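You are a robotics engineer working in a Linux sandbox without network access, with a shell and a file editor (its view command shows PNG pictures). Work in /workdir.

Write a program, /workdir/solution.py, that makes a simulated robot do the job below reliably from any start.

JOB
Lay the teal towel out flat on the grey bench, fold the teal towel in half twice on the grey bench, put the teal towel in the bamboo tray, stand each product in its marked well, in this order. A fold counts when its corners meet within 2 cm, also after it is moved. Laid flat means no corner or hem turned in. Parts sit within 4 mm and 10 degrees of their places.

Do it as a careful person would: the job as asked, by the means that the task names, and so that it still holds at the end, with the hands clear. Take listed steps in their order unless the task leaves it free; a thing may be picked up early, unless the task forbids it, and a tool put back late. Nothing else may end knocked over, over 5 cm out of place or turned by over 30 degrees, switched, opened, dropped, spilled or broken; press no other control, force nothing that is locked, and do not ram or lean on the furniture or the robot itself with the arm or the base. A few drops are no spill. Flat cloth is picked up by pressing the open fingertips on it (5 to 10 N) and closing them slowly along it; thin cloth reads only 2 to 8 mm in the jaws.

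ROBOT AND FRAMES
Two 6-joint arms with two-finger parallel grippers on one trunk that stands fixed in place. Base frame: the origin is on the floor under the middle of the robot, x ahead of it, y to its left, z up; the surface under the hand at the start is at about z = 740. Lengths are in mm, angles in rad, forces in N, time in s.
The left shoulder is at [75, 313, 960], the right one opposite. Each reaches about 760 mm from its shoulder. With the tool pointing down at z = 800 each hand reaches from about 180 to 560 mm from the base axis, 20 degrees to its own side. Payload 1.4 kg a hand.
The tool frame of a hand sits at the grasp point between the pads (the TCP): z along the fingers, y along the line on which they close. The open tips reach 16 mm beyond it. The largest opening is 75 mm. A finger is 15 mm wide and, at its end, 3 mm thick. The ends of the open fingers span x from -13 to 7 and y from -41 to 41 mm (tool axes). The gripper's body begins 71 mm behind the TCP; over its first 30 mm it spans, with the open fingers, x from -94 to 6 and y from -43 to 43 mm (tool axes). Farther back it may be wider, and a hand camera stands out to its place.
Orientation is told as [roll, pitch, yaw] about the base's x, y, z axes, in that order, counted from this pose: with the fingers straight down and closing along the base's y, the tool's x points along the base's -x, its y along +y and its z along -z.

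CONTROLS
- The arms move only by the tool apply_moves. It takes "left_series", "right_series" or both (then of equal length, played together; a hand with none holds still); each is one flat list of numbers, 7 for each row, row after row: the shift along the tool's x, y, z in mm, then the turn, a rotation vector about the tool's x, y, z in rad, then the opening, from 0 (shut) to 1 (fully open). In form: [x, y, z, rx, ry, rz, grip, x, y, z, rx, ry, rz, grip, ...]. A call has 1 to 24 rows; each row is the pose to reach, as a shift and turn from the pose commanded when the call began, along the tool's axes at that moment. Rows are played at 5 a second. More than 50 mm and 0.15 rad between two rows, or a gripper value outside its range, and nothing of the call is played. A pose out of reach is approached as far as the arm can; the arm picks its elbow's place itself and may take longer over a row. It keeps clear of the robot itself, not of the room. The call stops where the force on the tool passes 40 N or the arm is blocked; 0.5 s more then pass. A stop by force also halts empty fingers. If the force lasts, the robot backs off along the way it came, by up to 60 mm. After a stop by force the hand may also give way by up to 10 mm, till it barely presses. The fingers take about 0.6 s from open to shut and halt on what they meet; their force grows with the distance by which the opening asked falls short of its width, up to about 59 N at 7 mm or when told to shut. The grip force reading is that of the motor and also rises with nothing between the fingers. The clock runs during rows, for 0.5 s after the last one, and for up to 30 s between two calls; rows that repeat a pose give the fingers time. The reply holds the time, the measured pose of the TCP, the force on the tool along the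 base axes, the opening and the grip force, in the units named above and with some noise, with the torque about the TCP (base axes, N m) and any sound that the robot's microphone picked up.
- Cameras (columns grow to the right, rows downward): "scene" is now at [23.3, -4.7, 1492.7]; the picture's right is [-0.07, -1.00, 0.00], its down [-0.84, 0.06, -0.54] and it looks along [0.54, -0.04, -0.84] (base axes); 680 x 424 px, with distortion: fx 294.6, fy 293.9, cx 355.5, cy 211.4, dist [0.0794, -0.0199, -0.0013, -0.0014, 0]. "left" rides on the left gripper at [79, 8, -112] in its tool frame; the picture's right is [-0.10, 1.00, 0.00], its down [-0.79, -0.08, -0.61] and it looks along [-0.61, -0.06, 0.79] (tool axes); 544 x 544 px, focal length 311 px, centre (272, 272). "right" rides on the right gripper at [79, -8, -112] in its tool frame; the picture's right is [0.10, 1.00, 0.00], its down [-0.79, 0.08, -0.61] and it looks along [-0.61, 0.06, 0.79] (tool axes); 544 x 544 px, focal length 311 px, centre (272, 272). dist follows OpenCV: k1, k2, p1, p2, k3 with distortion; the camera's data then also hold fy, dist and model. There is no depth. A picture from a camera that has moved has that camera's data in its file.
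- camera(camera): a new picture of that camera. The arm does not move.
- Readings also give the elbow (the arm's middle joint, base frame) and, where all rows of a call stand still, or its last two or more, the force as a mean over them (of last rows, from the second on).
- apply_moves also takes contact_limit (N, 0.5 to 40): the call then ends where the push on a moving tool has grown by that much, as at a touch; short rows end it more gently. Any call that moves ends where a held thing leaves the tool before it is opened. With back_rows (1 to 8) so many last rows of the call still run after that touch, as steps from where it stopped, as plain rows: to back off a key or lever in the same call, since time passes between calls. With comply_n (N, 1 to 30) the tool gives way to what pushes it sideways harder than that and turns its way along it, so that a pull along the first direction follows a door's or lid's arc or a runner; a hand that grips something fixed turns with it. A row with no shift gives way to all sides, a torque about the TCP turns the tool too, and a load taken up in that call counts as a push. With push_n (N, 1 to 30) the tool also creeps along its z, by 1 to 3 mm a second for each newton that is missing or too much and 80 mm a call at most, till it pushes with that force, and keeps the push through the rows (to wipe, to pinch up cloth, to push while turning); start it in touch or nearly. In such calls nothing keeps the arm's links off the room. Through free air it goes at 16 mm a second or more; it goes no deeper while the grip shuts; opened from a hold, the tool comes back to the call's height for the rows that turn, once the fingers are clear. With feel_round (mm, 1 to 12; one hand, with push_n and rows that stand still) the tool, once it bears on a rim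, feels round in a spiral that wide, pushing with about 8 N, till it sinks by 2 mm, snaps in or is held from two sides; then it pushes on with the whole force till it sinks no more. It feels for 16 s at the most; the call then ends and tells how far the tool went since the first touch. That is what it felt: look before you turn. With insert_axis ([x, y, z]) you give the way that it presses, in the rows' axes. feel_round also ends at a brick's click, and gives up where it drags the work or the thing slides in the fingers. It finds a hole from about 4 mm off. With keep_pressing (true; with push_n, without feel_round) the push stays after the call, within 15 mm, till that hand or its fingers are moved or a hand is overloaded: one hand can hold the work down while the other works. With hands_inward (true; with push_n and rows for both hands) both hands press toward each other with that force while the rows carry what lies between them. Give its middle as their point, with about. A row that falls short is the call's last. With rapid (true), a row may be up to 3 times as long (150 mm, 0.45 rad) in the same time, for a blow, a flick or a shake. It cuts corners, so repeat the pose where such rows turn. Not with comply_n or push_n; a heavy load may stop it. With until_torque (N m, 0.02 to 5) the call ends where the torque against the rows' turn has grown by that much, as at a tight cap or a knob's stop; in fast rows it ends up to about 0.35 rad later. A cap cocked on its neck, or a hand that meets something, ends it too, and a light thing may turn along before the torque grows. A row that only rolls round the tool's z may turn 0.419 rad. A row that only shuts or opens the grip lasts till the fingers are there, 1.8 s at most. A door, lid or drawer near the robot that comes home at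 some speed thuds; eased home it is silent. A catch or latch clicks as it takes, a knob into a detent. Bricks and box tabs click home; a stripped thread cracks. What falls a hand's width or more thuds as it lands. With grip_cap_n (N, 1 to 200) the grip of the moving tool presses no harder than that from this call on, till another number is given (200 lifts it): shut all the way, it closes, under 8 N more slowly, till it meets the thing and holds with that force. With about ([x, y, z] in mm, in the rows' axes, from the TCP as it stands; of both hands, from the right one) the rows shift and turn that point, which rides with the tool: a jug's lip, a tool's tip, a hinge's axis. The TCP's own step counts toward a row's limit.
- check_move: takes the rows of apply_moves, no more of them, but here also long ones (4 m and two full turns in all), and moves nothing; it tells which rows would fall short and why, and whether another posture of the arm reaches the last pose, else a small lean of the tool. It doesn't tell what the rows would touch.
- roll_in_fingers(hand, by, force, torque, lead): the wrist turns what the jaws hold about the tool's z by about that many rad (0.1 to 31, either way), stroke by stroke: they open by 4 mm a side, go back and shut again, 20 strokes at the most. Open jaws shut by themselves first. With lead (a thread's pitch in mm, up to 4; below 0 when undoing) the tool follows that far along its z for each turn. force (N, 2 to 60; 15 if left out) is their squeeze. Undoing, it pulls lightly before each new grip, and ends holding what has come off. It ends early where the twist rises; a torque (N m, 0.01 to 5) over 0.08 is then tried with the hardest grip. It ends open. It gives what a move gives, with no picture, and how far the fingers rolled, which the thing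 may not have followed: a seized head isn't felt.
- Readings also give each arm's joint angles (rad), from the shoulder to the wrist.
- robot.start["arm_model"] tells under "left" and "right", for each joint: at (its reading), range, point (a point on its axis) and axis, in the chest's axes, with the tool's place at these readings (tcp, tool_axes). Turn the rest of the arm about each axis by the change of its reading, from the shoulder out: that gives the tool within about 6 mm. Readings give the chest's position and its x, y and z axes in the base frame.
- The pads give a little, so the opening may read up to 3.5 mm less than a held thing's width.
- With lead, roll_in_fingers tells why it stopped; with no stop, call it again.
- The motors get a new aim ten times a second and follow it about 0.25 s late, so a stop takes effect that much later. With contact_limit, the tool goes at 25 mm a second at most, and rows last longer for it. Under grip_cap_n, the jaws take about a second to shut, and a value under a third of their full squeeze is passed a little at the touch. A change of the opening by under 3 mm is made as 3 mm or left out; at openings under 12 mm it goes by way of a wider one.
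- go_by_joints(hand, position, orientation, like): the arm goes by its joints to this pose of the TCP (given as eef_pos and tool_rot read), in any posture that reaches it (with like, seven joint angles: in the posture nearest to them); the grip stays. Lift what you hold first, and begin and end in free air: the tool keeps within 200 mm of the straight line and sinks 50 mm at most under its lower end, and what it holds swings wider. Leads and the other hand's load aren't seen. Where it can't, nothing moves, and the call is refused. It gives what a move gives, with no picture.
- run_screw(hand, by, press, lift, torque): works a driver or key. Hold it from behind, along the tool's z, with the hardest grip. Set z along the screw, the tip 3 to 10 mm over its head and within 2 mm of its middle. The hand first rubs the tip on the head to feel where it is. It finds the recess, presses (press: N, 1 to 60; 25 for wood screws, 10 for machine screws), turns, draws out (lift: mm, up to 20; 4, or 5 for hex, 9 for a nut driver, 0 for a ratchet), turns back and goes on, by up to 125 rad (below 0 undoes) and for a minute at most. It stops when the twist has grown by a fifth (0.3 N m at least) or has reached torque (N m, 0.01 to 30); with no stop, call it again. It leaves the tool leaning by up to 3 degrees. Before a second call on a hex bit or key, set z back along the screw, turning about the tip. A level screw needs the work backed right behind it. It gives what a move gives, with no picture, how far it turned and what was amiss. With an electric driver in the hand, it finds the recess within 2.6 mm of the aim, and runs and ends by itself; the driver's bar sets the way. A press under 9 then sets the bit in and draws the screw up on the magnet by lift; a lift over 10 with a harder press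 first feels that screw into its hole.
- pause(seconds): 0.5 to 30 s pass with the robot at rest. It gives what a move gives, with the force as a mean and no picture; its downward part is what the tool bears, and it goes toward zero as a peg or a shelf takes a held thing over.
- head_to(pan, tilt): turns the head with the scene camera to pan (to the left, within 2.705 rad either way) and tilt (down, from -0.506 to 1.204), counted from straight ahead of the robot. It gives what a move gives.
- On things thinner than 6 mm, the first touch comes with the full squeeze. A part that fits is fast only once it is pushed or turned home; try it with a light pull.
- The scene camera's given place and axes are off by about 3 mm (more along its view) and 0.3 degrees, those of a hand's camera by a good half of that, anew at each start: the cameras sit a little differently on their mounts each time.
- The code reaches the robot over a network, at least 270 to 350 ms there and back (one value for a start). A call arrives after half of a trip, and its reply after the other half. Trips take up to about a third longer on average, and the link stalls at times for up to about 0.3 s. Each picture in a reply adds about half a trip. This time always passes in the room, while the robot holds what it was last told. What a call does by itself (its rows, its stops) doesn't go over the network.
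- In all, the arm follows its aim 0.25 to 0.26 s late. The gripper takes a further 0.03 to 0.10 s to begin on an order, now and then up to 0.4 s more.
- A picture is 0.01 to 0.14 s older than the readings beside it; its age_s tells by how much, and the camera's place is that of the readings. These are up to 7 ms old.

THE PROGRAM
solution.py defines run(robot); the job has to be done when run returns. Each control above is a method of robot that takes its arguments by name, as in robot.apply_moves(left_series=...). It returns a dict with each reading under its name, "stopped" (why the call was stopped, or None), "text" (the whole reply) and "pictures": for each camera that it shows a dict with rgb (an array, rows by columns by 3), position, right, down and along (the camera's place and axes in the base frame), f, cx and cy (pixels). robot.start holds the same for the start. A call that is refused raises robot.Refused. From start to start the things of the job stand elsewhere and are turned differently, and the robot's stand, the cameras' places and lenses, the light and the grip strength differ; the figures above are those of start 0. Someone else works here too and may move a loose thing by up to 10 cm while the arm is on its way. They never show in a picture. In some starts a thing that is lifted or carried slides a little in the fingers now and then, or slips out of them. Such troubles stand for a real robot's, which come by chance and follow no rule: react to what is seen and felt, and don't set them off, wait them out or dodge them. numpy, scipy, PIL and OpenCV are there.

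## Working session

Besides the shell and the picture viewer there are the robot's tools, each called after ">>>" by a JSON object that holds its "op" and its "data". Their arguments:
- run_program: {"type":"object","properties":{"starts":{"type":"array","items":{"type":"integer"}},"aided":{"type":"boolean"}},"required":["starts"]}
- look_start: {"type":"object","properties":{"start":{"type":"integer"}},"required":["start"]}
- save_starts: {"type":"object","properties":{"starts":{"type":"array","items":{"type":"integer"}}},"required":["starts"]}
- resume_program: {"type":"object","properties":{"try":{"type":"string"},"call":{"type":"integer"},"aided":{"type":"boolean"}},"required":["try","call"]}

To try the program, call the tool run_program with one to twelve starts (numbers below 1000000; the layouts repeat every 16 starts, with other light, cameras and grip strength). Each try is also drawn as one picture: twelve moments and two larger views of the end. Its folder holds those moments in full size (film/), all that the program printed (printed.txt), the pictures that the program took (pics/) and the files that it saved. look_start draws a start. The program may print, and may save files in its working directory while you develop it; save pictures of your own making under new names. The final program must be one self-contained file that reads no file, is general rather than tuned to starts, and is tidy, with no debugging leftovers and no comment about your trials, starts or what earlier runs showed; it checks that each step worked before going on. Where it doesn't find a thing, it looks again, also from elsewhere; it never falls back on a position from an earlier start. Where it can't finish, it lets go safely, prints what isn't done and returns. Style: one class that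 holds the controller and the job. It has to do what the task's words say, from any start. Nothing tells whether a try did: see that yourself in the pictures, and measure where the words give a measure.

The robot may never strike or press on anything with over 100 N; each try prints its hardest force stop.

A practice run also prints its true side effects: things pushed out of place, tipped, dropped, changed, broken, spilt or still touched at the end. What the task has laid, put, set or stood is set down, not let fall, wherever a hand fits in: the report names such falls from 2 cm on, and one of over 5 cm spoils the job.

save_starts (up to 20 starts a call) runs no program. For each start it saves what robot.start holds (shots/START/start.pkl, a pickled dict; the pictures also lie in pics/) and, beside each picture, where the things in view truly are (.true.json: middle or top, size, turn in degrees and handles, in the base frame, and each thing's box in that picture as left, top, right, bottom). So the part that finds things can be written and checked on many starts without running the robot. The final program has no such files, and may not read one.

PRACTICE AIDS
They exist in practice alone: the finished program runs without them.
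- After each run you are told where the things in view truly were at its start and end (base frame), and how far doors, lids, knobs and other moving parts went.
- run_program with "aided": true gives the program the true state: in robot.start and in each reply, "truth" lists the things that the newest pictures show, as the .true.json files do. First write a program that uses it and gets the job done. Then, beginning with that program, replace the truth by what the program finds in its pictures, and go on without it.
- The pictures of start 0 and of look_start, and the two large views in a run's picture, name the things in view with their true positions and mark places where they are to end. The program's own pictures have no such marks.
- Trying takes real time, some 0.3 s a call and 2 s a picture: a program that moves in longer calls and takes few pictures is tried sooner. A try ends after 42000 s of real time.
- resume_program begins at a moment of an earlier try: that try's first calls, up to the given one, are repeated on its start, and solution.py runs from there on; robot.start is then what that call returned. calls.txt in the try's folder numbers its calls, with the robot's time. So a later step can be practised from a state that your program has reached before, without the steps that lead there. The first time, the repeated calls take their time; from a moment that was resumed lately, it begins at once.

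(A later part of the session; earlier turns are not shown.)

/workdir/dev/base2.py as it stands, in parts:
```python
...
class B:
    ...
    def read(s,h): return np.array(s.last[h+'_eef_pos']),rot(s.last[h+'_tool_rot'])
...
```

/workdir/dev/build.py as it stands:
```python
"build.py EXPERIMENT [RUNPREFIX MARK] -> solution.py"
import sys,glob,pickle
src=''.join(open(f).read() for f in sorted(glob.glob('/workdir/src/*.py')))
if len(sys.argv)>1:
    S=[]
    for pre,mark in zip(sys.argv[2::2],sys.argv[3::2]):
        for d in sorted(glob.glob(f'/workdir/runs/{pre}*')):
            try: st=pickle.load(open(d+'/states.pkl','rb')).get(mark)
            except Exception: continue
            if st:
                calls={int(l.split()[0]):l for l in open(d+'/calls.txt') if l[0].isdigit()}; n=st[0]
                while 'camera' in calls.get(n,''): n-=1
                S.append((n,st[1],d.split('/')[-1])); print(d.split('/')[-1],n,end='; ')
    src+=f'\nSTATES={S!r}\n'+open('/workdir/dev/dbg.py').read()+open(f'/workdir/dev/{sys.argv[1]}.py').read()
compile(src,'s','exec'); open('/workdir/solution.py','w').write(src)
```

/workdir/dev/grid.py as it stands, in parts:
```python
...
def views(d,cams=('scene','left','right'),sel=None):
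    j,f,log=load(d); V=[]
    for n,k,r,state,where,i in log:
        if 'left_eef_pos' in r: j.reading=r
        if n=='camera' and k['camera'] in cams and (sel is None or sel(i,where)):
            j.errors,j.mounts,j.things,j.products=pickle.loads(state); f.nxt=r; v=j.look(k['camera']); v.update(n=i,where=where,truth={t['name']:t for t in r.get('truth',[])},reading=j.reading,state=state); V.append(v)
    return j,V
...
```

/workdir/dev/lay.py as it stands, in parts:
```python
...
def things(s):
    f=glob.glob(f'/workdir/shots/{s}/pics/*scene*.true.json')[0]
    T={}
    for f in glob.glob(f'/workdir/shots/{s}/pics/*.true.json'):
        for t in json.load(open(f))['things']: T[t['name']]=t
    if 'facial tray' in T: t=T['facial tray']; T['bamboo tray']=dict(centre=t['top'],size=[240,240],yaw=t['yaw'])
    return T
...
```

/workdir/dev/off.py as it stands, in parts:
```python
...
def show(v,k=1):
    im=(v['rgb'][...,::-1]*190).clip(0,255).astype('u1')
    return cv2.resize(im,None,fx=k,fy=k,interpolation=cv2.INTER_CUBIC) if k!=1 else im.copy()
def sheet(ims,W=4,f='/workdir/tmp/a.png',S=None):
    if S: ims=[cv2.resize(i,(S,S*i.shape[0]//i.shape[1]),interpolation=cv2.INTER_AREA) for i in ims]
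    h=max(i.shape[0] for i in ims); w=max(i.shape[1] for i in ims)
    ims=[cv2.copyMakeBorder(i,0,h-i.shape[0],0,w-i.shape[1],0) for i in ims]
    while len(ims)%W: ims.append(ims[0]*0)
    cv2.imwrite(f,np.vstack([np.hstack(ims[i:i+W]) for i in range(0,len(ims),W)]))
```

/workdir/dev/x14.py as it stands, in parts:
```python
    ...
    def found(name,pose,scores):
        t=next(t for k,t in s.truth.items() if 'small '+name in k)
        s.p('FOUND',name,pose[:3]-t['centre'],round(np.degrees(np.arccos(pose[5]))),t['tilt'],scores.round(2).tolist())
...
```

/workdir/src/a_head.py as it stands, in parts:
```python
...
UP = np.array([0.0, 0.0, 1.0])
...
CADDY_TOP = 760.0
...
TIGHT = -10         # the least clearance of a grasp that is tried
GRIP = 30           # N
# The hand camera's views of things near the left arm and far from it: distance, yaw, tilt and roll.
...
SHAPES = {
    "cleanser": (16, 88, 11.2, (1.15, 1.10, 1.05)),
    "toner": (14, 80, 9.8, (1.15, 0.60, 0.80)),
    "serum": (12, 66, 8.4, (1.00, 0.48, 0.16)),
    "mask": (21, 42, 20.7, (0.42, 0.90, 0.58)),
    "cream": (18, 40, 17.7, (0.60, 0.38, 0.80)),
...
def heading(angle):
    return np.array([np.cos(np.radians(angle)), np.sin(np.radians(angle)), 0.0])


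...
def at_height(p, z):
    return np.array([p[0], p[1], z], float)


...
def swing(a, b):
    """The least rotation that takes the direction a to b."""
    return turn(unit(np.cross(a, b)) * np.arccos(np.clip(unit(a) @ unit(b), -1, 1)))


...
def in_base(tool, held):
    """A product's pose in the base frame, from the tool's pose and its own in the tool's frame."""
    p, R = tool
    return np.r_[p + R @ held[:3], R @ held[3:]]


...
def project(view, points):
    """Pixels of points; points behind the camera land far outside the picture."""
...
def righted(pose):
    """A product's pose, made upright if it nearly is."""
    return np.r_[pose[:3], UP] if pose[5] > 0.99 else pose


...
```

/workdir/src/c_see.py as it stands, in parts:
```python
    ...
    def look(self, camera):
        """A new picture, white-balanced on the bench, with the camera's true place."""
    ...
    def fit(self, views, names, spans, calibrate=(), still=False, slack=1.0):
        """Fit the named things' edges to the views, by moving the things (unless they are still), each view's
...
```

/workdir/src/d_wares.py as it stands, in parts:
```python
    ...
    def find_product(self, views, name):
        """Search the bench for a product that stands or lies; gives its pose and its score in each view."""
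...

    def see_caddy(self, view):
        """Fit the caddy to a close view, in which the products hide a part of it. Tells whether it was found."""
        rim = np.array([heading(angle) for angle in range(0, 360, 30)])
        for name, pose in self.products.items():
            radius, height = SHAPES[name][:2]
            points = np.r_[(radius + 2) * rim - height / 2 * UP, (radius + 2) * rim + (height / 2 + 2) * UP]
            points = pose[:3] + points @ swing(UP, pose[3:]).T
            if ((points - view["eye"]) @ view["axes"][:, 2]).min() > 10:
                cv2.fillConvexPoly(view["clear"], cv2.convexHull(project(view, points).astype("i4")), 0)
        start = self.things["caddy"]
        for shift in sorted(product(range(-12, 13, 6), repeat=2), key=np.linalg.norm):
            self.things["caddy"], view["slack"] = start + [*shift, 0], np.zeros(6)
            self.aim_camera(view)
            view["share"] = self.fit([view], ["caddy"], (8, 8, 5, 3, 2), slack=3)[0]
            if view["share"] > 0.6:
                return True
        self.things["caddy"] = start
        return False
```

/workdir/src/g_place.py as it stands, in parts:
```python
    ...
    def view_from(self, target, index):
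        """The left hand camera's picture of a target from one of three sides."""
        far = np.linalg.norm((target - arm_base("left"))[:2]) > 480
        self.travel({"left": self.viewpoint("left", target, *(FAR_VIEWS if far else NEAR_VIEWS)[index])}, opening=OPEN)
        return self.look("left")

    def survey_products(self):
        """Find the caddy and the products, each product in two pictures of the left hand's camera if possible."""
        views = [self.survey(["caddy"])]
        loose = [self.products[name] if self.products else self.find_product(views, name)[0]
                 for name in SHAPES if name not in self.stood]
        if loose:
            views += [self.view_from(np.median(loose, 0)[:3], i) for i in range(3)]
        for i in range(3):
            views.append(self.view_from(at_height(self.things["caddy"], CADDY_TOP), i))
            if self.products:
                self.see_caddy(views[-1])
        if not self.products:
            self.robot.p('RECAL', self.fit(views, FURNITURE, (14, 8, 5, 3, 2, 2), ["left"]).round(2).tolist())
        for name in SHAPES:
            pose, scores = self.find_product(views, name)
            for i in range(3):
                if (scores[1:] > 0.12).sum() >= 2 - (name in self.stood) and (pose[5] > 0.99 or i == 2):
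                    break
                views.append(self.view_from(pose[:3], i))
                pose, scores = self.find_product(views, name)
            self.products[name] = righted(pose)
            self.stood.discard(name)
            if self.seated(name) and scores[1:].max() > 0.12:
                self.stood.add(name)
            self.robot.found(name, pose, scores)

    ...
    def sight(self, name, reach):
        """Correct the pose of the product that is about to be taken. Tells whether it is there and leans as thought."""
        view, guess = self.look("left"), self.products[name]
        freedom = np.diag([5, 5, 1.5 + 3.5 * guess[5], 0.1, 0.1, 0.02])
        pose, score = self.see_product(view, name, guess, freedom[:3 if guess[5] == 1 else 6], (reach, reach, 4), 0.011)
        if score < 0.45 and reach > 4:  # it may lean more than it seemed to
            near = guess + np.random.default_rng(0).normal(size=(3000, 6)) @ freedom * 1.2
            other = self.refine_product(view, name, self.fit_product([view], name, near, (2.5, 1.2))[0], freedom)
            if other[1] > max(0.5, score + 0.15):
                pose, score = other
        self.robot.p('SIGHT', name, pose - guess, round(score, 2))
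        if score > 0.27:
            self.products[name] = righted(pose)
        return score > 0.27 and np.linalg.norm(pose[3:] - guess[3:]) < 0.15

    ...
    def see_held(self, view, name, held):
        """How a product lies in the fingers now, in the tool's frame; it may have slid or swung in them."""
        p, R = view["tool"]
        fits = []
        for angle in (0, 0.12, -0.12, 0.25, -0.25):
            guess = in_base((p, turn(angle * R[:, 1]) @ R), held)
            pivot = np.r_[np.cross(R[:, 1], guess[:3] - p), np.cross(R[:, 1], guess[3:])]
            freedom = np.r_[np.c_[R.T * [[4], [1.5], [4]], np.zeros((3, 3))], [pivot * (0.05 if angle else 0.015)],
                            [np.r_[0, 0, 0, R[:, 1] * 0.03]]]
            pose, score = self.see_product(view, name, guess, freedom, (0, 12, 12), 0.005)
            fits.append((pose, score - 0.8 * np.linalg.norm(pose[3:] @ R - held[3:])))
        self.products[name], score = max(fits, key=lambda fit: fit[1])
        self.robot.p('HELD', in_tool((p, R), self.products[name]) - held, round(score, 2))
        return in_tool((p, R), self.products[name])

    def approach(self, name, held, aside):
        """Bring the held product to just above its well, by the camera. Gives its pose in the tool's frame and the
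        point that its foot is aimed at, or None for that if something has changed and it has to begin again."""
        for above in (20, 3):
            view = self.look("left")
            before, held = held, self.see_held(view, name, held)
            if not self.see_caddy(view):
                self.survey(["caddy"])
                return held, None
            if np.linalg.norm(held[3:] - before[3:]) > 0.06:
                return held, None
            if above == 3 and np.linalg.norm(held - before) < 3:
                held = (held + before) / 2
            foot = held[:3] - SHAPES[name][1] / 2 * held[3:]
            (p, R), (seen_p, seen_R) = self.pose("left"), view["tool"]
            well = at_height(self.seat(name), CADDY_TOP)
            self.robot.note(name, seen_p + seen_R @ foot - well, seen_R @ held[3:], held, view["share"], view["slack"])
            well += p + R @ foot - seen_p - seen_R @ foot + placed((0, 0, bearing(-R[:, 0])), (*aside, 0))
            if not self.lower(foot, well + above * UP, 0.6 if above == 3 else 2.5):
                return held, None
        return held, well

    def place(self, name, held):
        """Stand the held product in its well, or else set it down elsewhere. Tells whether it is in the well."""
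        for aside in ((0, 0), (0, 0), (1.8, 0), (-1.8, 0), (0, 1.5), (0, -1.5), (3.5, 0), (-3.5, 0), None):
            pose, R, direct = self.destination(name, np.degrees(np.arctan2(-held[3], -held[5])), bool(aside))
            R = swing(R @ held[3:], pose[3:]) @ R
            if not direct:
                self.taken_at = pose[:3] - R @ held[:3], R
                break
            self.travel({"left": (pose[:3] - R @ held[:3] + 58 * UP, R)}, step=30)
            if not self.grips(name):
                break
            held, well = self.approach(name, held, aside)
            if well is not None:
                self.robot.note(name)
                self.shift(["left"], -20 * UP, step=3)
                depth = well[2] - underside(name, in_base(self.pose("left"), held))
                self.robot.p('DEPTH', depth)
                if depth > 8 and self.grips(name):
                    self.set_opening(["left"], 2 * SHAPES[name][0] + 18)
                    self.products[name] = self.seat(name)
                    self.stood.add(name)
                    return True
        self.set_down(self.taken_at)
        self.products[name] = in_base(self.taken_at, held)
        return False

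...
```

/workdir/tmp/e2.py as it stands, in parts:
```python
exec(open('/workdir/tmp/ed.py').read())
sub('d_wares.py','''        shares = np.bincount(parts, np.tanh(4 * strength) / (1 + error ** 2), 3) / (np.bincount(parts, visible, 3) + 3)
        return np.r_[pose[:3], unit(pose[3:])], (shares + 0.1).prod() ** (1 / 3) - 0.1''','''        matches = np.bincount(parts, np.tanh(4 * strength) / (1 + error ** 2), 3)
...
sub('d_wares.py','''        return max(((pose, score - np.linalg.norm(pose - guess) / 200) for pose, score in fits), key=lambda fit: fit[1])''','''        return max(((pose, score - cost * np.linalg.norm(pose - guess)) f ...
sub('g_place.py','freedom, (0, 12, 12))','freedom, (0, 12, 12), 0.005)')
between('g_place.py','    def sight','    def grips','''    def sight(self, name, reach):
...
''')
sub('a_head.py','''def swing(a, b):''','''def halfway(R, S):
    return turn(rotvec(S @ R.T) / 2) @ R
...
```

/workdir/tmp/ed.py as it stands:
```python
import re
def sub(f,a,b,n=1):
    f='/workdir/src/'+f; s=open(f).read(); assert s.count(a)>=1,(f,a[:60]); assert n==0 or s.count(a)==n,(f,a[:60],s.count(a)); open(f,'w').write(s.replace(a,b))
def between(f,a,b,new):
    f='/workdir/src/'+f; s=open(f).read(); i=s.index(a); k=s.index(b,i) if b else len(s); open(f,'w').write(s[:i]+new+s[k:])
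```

View /workdir/tmp/a.png

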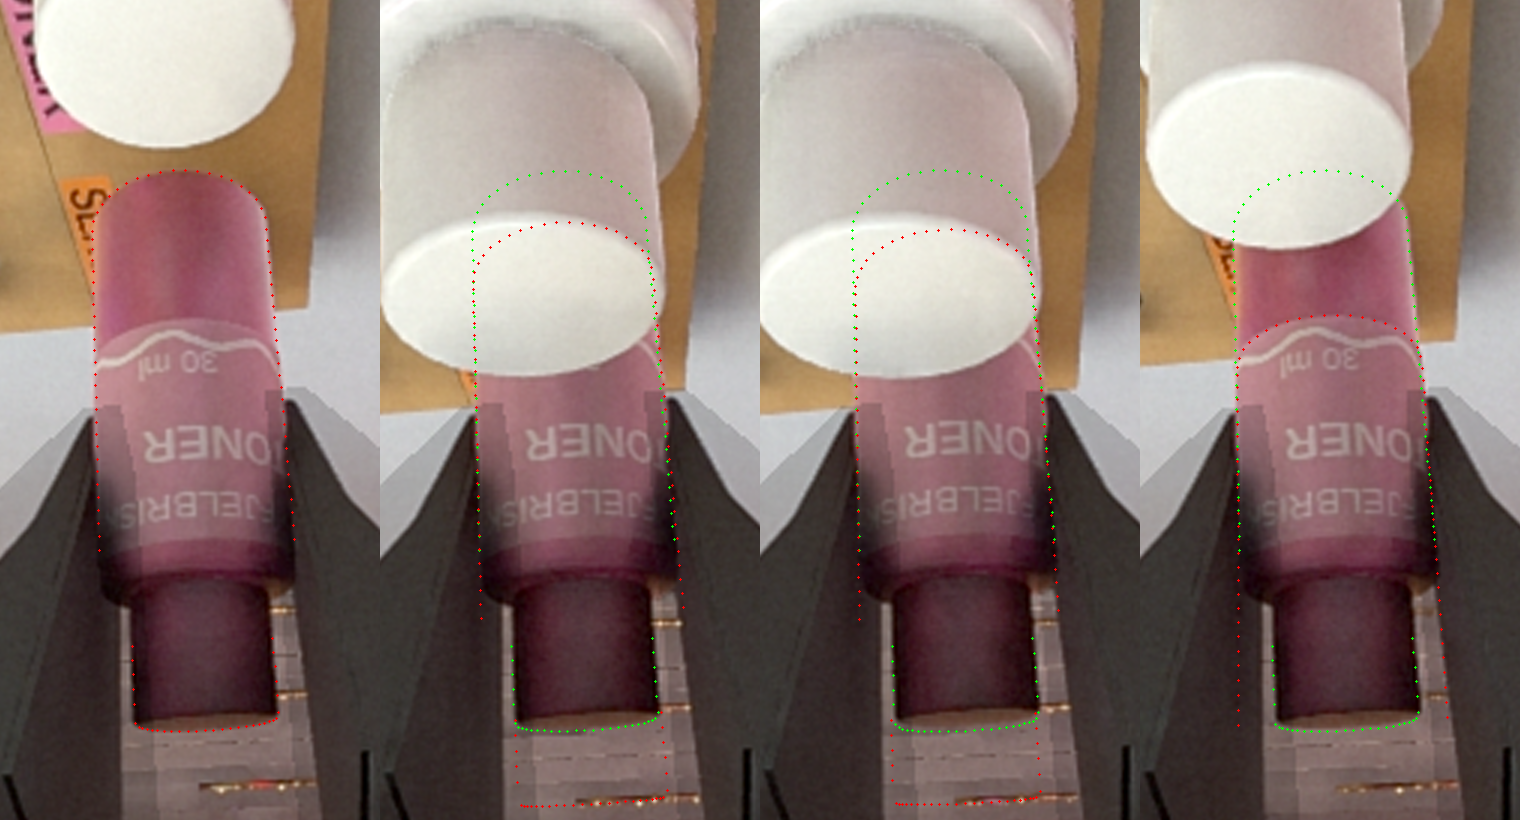

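```bash
cd /workdir; cat > tmp/e3.py <<'E'
exec(open('/workdir/tmp/ed.py').read())
between('d_wares.py','    def see_caddy','''        start = self.things["caddy"]''','''    def hide_products(self, view, before=None):
        """Leave out the parts of a view that the products cover: all of them, or those that stand before one."""
        rim = np.array([heading(angle) for angle in range(0, 360, 30)])
        distances = {name: np.linalg.norm((pose[:3] - view["eye"])[:2]) for name, pose in self.products.items()}
        for name, pose in self.products.items():
            radius, height = SHAPES[name][:2]
            points = np.r_[(radius + 2) * rim - height / 2 * UP, (radius + 2) * rim + (height / 2 + 2) * UP]
            points = pose[:3] + points @ swing(UP, pose[3:]).T
            ahead = ((points - view["eye"]) @ view["axes"][:, 2]).min() > 10
            if ahead and distances[name] < distances.get(before, np.inf):
                cv2.fillConvexPoly(view["clear"], cv2.convexHull(project(view, points).astype("i4")), 0)

    def see_caddy(self, view):
        """Fit the caddy to a close view, in which the products hide a part of it. Tells whether it was found."""
        self.hide_products(view)
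''')
sub('g_place.py','''        view, guess = self.look("left"), self.products[name]
''','''        view, guess = self.look("left"), self.products[name]
        self.hide_products(view, name)
''')
sub('g_place.py','''        fits = []
''','''        self.products[name] = in_base((p, R), held)
        self.hide_products(view, name)
        fits = [(self.products[name], 0.33)]
''')
sub('g_place.py','freedom, (0, 12, 12), 0.005)','freedom, (0, 20, 8), 0.005)')
sub('g_place.py','((0, 0), (0, 0), (1.8, 0), (-1.8, 0), (0, 1.5), (0, -1.5), (3.5, 0), (-3.5, 0), None)','NUDGES + (None,)')
sub('a_head.py','GRIP = 30 ','''NUDGES = ((0, 0), (-1.2, 0), (1.5, 0), (0, 0), (-3, 0), (3, 0), (0, 1.5), (0, -1.5))  # ahead and aside, try by try
GRIP = 30 ''')
between('g_place.py','''            pose, scores = self.find_product(views, name)
            for i in range(3):''','''            self.products[name] = righted(pose)''','''            pose, scores = self.search(views, name)
''')
sub('g_place.py','''    def survey_products(self):''','''    def search(self, views, name):
        """Find a product, adding views of it till enough of them agree, or of other parts of the bench."""
        places = [(420, 420), (420, 130), (620, 420), (400, -80), (620, 0), (300, 300)]
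        aimed = 0
        while True:
            pose, scores = self.find_product(views, name)
            agreeing = (scores[1:] > 0.12).sum()
            if agreeing >= 2 - (name in self.stood) + (pose[5] < 0.99) or aimed == 5 or not places:
                return pose, scores
            likely = agreeing or aimed < 1 + 2 * (name in self.stood)
            views.append(self.view_from(pose[:3] if likely else at_height(places.pop(0), CADDY_TOP), aimed % 3))
            aimed += bool(likely)

    def survey_products(self):''')
E
python3 tmp/e3.py; python3 dev/build.py; sed -n '/def search/,/def lower/p' src/g_place.py
```

```text
    def search(self, views, name):
        """Find a product, adding views of it till enough of them agree, or of other parts of the bench."""
        places = [(420, 420), (420, 130), (620, 420), (400, -80), (620, 0), (300, 300)]
        aimed = 0
        while True:
            pose, scores = self.find_product(views, name)
            agreeing = (scores[1:] > 0.12).sum()
            if agreeing >= 2 - (name in self.stood) + (pose[5] < 0.99) or aimed == 5 or not places:
                return pose, scores
            likely = agreeing or aimed < 1 + 2 * (name in self.stood)
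            views.append(self.view_from(pose[:3] if likely else at_height(places.pop(0), CADDY_TOP), aimed % 3))
            aimed += bool(likely)

    def survey_products(self):
        """Find the caddy and the products, each product in two pictures of the left hand's camera if possible."""
        views = [self.survey(["caddy"])]
        loose = [self.products[name] if self.products else self.find_product(views, name)[0]
                 for name in SHAPES if name not in self.stood]
        if loose:
            views += [self.view_from(np.median(loose, 0)[:3], i) for i in range(3)]
        for i in range(3):
            views.append(self.view_from(at_height(self.things["caddy"], CADDY_TOP), i))
            if self.products:
                self.see_caddy(views[-1])
        if not self.products:
            self.robot.p('RECAL', self.fit(views, FURNITURE, (14, 8, 5, 3, 2, 2), ["left"]).round(2).tolist())
        for name in SHAPES:
            pose, scores = self.search(views, name)
            self.products[name] = righted(pose)
            self.stood.discard(name)
            if self.seated(name) and scores[1:].max() > 0.12:
                self.stood.add(name)
            self.robot.found(name, pose, scores)

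    def lower(self, point, goal, tolerance):
```

```bash
cd /workdir; cat > tmp/e4.py <<'E'
exec(open('/workdir/tmp/ed.py').read())
sub('d_wares.py','''        self.hide_products(view)
        start = self.things["caddy"]''','''        start, clear = self.things["caddy"], view["clear"].copy()
        self.hide_products(view)''')
sub('d_wares.py','''            view["share"] = self.fit([view], ["caddy"], (8, 8, 5, 3, 2), slack=3)[0]
            if view["share"] > 0.6:
                return True
        self.things["caddy"] = start
        return False''','''            if self.fit([view], ["caddy"], (8, 8, 5, 3, 2), slack=3)[0] > 0.6:
                break
            self.things["caddy"] = start
        view["clear"] = clear
        return self.things["caddy"] is not start''')
sub('g_place.py','held, view["share"], view["slack"])','held, 0, view["slack"])')
E
python3 tmp/e4.py; for d in runs/04[0-9]* runs/05[0-7]*; do if grep -q "stroked" $d/printed.txt 2>/dev/null; then echo -n "${d:5} "; tr -d '\n' < $d/printed.txt | sed 's/smooth[^|]*| //' | cut -c1-260; echo; fi; done; cat dev/x11.py
```

```text
046_start48 f1 [[-1,9,13],[2,8,6]] | turned [[-9,0,14],[-7,2,5]] | f2 [[-7,2,5],[-7,4,11],[10,7,22],17] | stroked [[-8,1,5],[-10,2,10],[7,0,18],17] | rot [[1,8,4],[2,11,10],[2,-6,17],17] | tray [[-1,1,6],[-2,0,11],[-19,-24,16],30] | 

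046_start49 f1 [[3,7,15],[2,1,6]] | turned [[-7,3,14],[0,1,6]] | f2 [[-1,1,6],[-5,9,13],[15,10,21],20] | stroked [[-1,1,5],[-9,4,9],[8,1,17],17] | rot [[0,2,5],[3,10,9],[1,-6,18],16] | tray [[5,-10,6],[10,-4,9],[11,-25,17],27] | 

046_start50 f1 [[5,15,18],[7,5,15]] | turned [[-14,6,18],[-5,5,12]] | f2 [[-7,4,6],[-3,9,12],[17,20,20],28] | stroked [[-9,3,4],[-5,3,10],[9,-2,17],18] | rot [[3,8,5],[4,6,11],[1,-8,17],16] | tray [[3,1,6],[5,-6,12],[3,-29,16],30] | 

046_start51 f1 [[-6,12,16],[2,7,7]] | turned [[-9,-3,15],[-7,4,6]] | f2 [[-8,3,3],[-13,16,13],[15,27,19],33] | stroked [[-8,2,3],[-15,11,11],[8,7,18],23] | rot [[4,9,2],[13,17,12],[9,-6,18],23] | tray [[-1,1,6],[8,0,13],[-9,-21,18],27] | 

046_start52 f1 [[-7,12,13],[-3,10,12]] | turned [[-12,-6,13],[-11,-4,10]] | f2 [[-7,-7,6],[-12,1,10],[6,22,21],31] | stroked [[-7,-7,6],[-16,-1,8],[1,7,19],18] | rot [[-6,8,6],[0,16,8],[7,-1,19],18] | tray [[-2,2,6],[7,10,9],[9,-21,18],31] | 

046_start53 f1 [[13,-15,-5],[0,-9,-10]] | turned [[16,11,-5],[8,-1,-10]] | f2 [[-10,0,8],[-16,7,9],[-3,15,28],17] | stroked [[-11,0,6],[-18,4,9],[-3,3,25],18] | rot [[-1,11,6],[3,17,9],[4,3,25],17] | tray [[0,5,6],[5,10,10],[1,-12,24],22] | 

046_start59 f1 [[-1,8,13],[2,-2,12]] | turned [[-3,2,11],[0,3,12]] | f2 [[0,1,6],[-4,1,12],[21,3,25],25] | stroked [[-1,1,6],[-6,-1,12],[16,-5,16],22] | rot [[1,0,6],[-2,5,12],[-2,-15,16],20] | tray [[6,-15,7],[5,-12,13],[-3,-40,16],40] | 

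def main(j,s):
    quad,L,a=j.towel_quad(j.overlook(),2); layers=2; z=749
    along = unit(quad[0] + quad[3] - quad[1] - quad[2])
    across = {hand: SIDE[hand] * np.cross(UP, along) for hand in HANDS}
    insets = j.take_edge({"right": (quad[1], along, across["right"]), "left": (quad[2], along, across["left"])}, layers)
    ends={"right":quad[0],"left":quad[3]}
    def st(sh,h,trail=10):
        return {hand: (at_height(ends[hand] - sh * along + insets[hand] * across[hand], z + h), leaning(facing(bearing(across[hand])), bearing(-along), trail)) for hand in HANDS}
    def see(tag):
        o=[]
        for hand in HANDS:
            v=j.look(hand); c=j.towel_end(v,ends[hand],along,across[hand],9); cr=j.towel_end(v,ends[hand]-165*along,-along,across[hand],25)
            if c is not None: ends[hand]=c
            o.append((hand[0],ends[hand][:2].round().tolist(),'w',None if cr is None else round((ends[hand]-cr)@along),'s',round((ends[hand]-j.tips(hand))@along),'h',round(j.tips(hand)[2]-z)))
        s.p('W',tag,*o)
    for T in ([(275,90),(200,125),(150,122),None,(110,100),None,(80,72),None,(58,48),None,(44,32),None],
              [(75,70),(120,110),(190,120),(215,90),None,(150,100),(110,85),None,(80,65),None,(58,48),None,(44,32),None]):
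        run=[]
        for t in T:
            if t: run.append(t)
            else: j.carry([st(*t) for t in run],step=14); see(run[-1]); run=[]
    j.carry([st(39,23,15)],step=8); j.set_opening(HANDS,36); j.carry([st(24,20,5),st(0,20,0),st(0,70,0)],step=10)
    j.overlook(); c=np.array(s.truth['teal towel']['own_corners']); print((c-c[3]).astype(int).tolist())
```

```bash
cd /workdir; python3 - <<'E'
import glob,re,numpy as np
R=[]
for f in sorted(glob.glob('runs/*/printed.txt')):
    s=open(f).read().replace(' ','')
    t=re.search(r'turned(\[\[.*?\]\])',s); g=re.search(r'f2(\[\[.*?\],\d+\])',s)
    if t and g:
        t=np.array(eval(t.group(1))); g=np.array(eval(g.group(1))[:3])
        R.append((f[5:16],t[0,0],t[1,0],-g[0,0],g[2,0]-g[1,0],g[:,2].tolist()))
for r in R: print(r[0].replace('_start',':'),*r[1:5],end=' | ')
E
ls runs/046_start48/film | head -20; ls runs/046_start48/pics | tail -32 | tr '\n' ' '
```

```text
038:22 -14 -7 7 14 | 039:23 -13 -5 6 21 | 040:14 -10 2 2 9 | 040:15 -6 -4 6 26 | 040:27 -6 -4 5 23 | 040:30 -9 1 7 21 | 040:31 -16 -20 12 -3 | 042:28 -6 -4 3 28 | 042:31 -7 -4 2 23 | 042:32 -9 -3 -1 32 | 042:33 -8 -4 5 16 | 042:34 -11 -8 7 23 | 042:35 -11 -10 10 18 | 042:36 -7 -5 -1 21 | 042:45 -11 -7 -1 24 | 043:28 -16 -8 11 5 | 043:31 -16 -15 29 -15 | 043:32 -11 -8 8 19 | 043:33 -46 -52 48 24 | 043:35 -20 -10 12 5 | 044:28 -16 -10 10 21 | 044:31 -13 -7 8 19 | 044:32 -15 -6 8 18 | 044:33 -11 -9 5 33 | 044:45 -21 -10 13 -4 | 045:48 -10 -2 2 13 | 045:49 -10 -8 7 18 | 045:50 -10 -7 10 19 | 045:51 -14 -10 9 17 | 045:52 -12 -6 4 36 | 045:53 -8 -6 6 12 | 045:54 -6 -12 -11 -19 | 045:59 -6 -7 5 18 | 046:48 -9 -7 7 17 | 046:49 -7 0 1 20 | 046:50 -14 -5 7 20 | 046:51 -9 -7 8 28 | 046:52 -12 -11 7 18 | 046:53 16 8 10 13 | 046:59 -3 0 0 25 | 00_0s.png
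01_22s.png
02_35s.png
03_53s.png
04_79s.png
05_96s.png
06_112s.png
07_141s.png
08_171s.png
09_211s.png
10_249s.png
11_279s.png
086_right.json 086_right.png 091_scene.json 091_scene.png 099_scene.json 099_scene.png 101_right.json 101_right.png 102_left.json 102_left.png 111_left.json 111_left.png 112_right.json 112_right.png 114_left.json 114_left.png 115_right.json 115_right.png 117_left.json 117_left.png 118_right.json 118_right.png 123_scene.json 123_scene.png 131_scene.json 131_scene.png 139_scene.json 139_scene.png 141_right.json 141_right.png 153_scene.json 153_scene.png 
```

```bash
cd /workdir; for r in 040_start31 043_start28 043_start35 044_start45 043_start31 044_start28 043_start33 040_start14 038_start22; do echo -n "$r "; tr -d '\n' < runs/$r/printed.txt | sed 's/smooth[^|]*| //; s/ //g' | cut -c1-150; echo; done; cat dev/seq.py
```

```text
040_start31 f1[[4,17,13],[53,32,9]][150,311,155,305]|turned[[-16,7,12],[-20,59,9]][301,146,309,173]|f2[[-12,61,5],[28,8,5],[25,6,10],66][162,161,154,173]|tray[[-2

043_start28 f1[[-8,15,15],[8,8,21]][150,318,154,311]|turned[[-16,-6,16],[-8,7,19]][309,149,316,151]|f2[[-11,1,6],[-2,-4,12],[3,8,26],15][150,152,153,160]|

043_start35 f1[[-12,20,14],[14,10,3]][142,311,154,308]|turned[[-20,-10,14],[-10,13,4]][298,150,314,154]|f2[[-12,12,5],[7,2,10],[12,18,18],24][159,153,156,152]|

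044_start45 f1[[9,23,12],[20,12,3]][155,316,163,305]|turned[[-21,11,10],[-10,23,3]][307,150,308,159]|f2[[-13,22,4],[-5,8,6],[-9,2,11],25][155,160,128,157]|

043_start31 f1[[-62,15,5],[-44,16,1]][179,320,179,308]|turned[[-16,-61,5],[-15,-44,1]][301,174,321,174]|f2[[-29,-40,0],[26,-171,7],[11,-103,6],172][185,184,160,17

044_start28 f1[[-4,16,10],[5,11,10]][154,313,148,314]|turned[[-16,-4,10],[-10,4,9]][318,145,311,152]|f2[[-10,5,9],[12,30,11],[33,32,17],50][172,149,182,149]|

043_start33 f1[[36,48,7],[-25,50,21]][134,310,162,318]|turned[[-46,42,6],[-52,-27,17]][312,129,307,163]|f2[[-48,-43,1],[-11,-2,10],[13,-21,26],64][183,123,146,173

040_start14 f1[[11,11,15],[9,-1,14]][153,319,155,309]|turned[[-10,10,11],[2,10,13]][312,150,314,154]|f2[[-2,8,10],[41,14,26],[50,12,32],52][133,157,114,154]|tray[

038_start22 f1[[-28,10,5],[-23,3,9]][161,317,160,305]|turned[[-14,-26,4],[-7,-23,9]][304,159,311,158]|nofoldf2[[-7,-23,9],[298,-66,8],[312,-40,4],319][303,157,309

"seq.py RUNGLOB cols size [first]: all scene views, rectified around the towel, one row for each run"
exec(open('/workdir/dev/grid.py').read().split("if __name__")[0])
ims=[]; W=int(sys.argv[2]); first=int(sys.argv[4]) if len(sys.argv)>4 else 0
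for pre in sys.argv[1].split(','):
  for d in sorted(glob.glob(f'/workdir/runs/{pre}*')):
    j,V=views(d,('scene',)); row=[]
    for v in V[first:][:W]:
        t=v['truth'].get('teal towel'); c=np.array(t['centre'] if t else [380,0]); x=max(160,min(c[0]-190,300))
        im,px=level(v,(x,x+380,-190,190),lane=c[1])
        if t and t['top_z']>800:
            im=show(v,3)
            for q in t['own_corners']: cv2.circle(im,tuple((project(v,q)*3).astype(int)),4,(0,0,255),-1)
            x,y=(project(v,c)*3).astype(int); im=im[max(0,y-200):y+200,max(0,x-200):x+200].copy()
        cv2.putText(im,f"{d.split('/')[-1].replace('start','')} #{v['n']}",(4,22),0,.8,(0,0,200),2); row.append(cv2.resize(im,(380,380)))
    ims+=row+[np.zeros((380,380,3),'u1')]*(W-len(row))
sheet(ims,W,S=int(sys.argv[3]))
```

```bash
cd /workdir; python3 - <<'E'
exec(open('/workdir/dev/grid.py').read().split("if __name__")[0])
ims=[]
for d,N in(('046_start48',(101,102,141)),('046_start51',None)):
    j,V=views('/workdir/runs/'+d,('left','right'),lambda i,w:'take_edge' in w)
    for v in V[-3:]:
        im=show(v)
        for q in v['truth'].get('teal towel',{}).get('own_corners',[]): cv2.circle(im,tuple(project(v,np.array([q]))[0].astype(int).tolist()),2,(0,0,255),-1)
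        ims.append(im)
sheet(ims,3)
E
```

```text
(no output)
```

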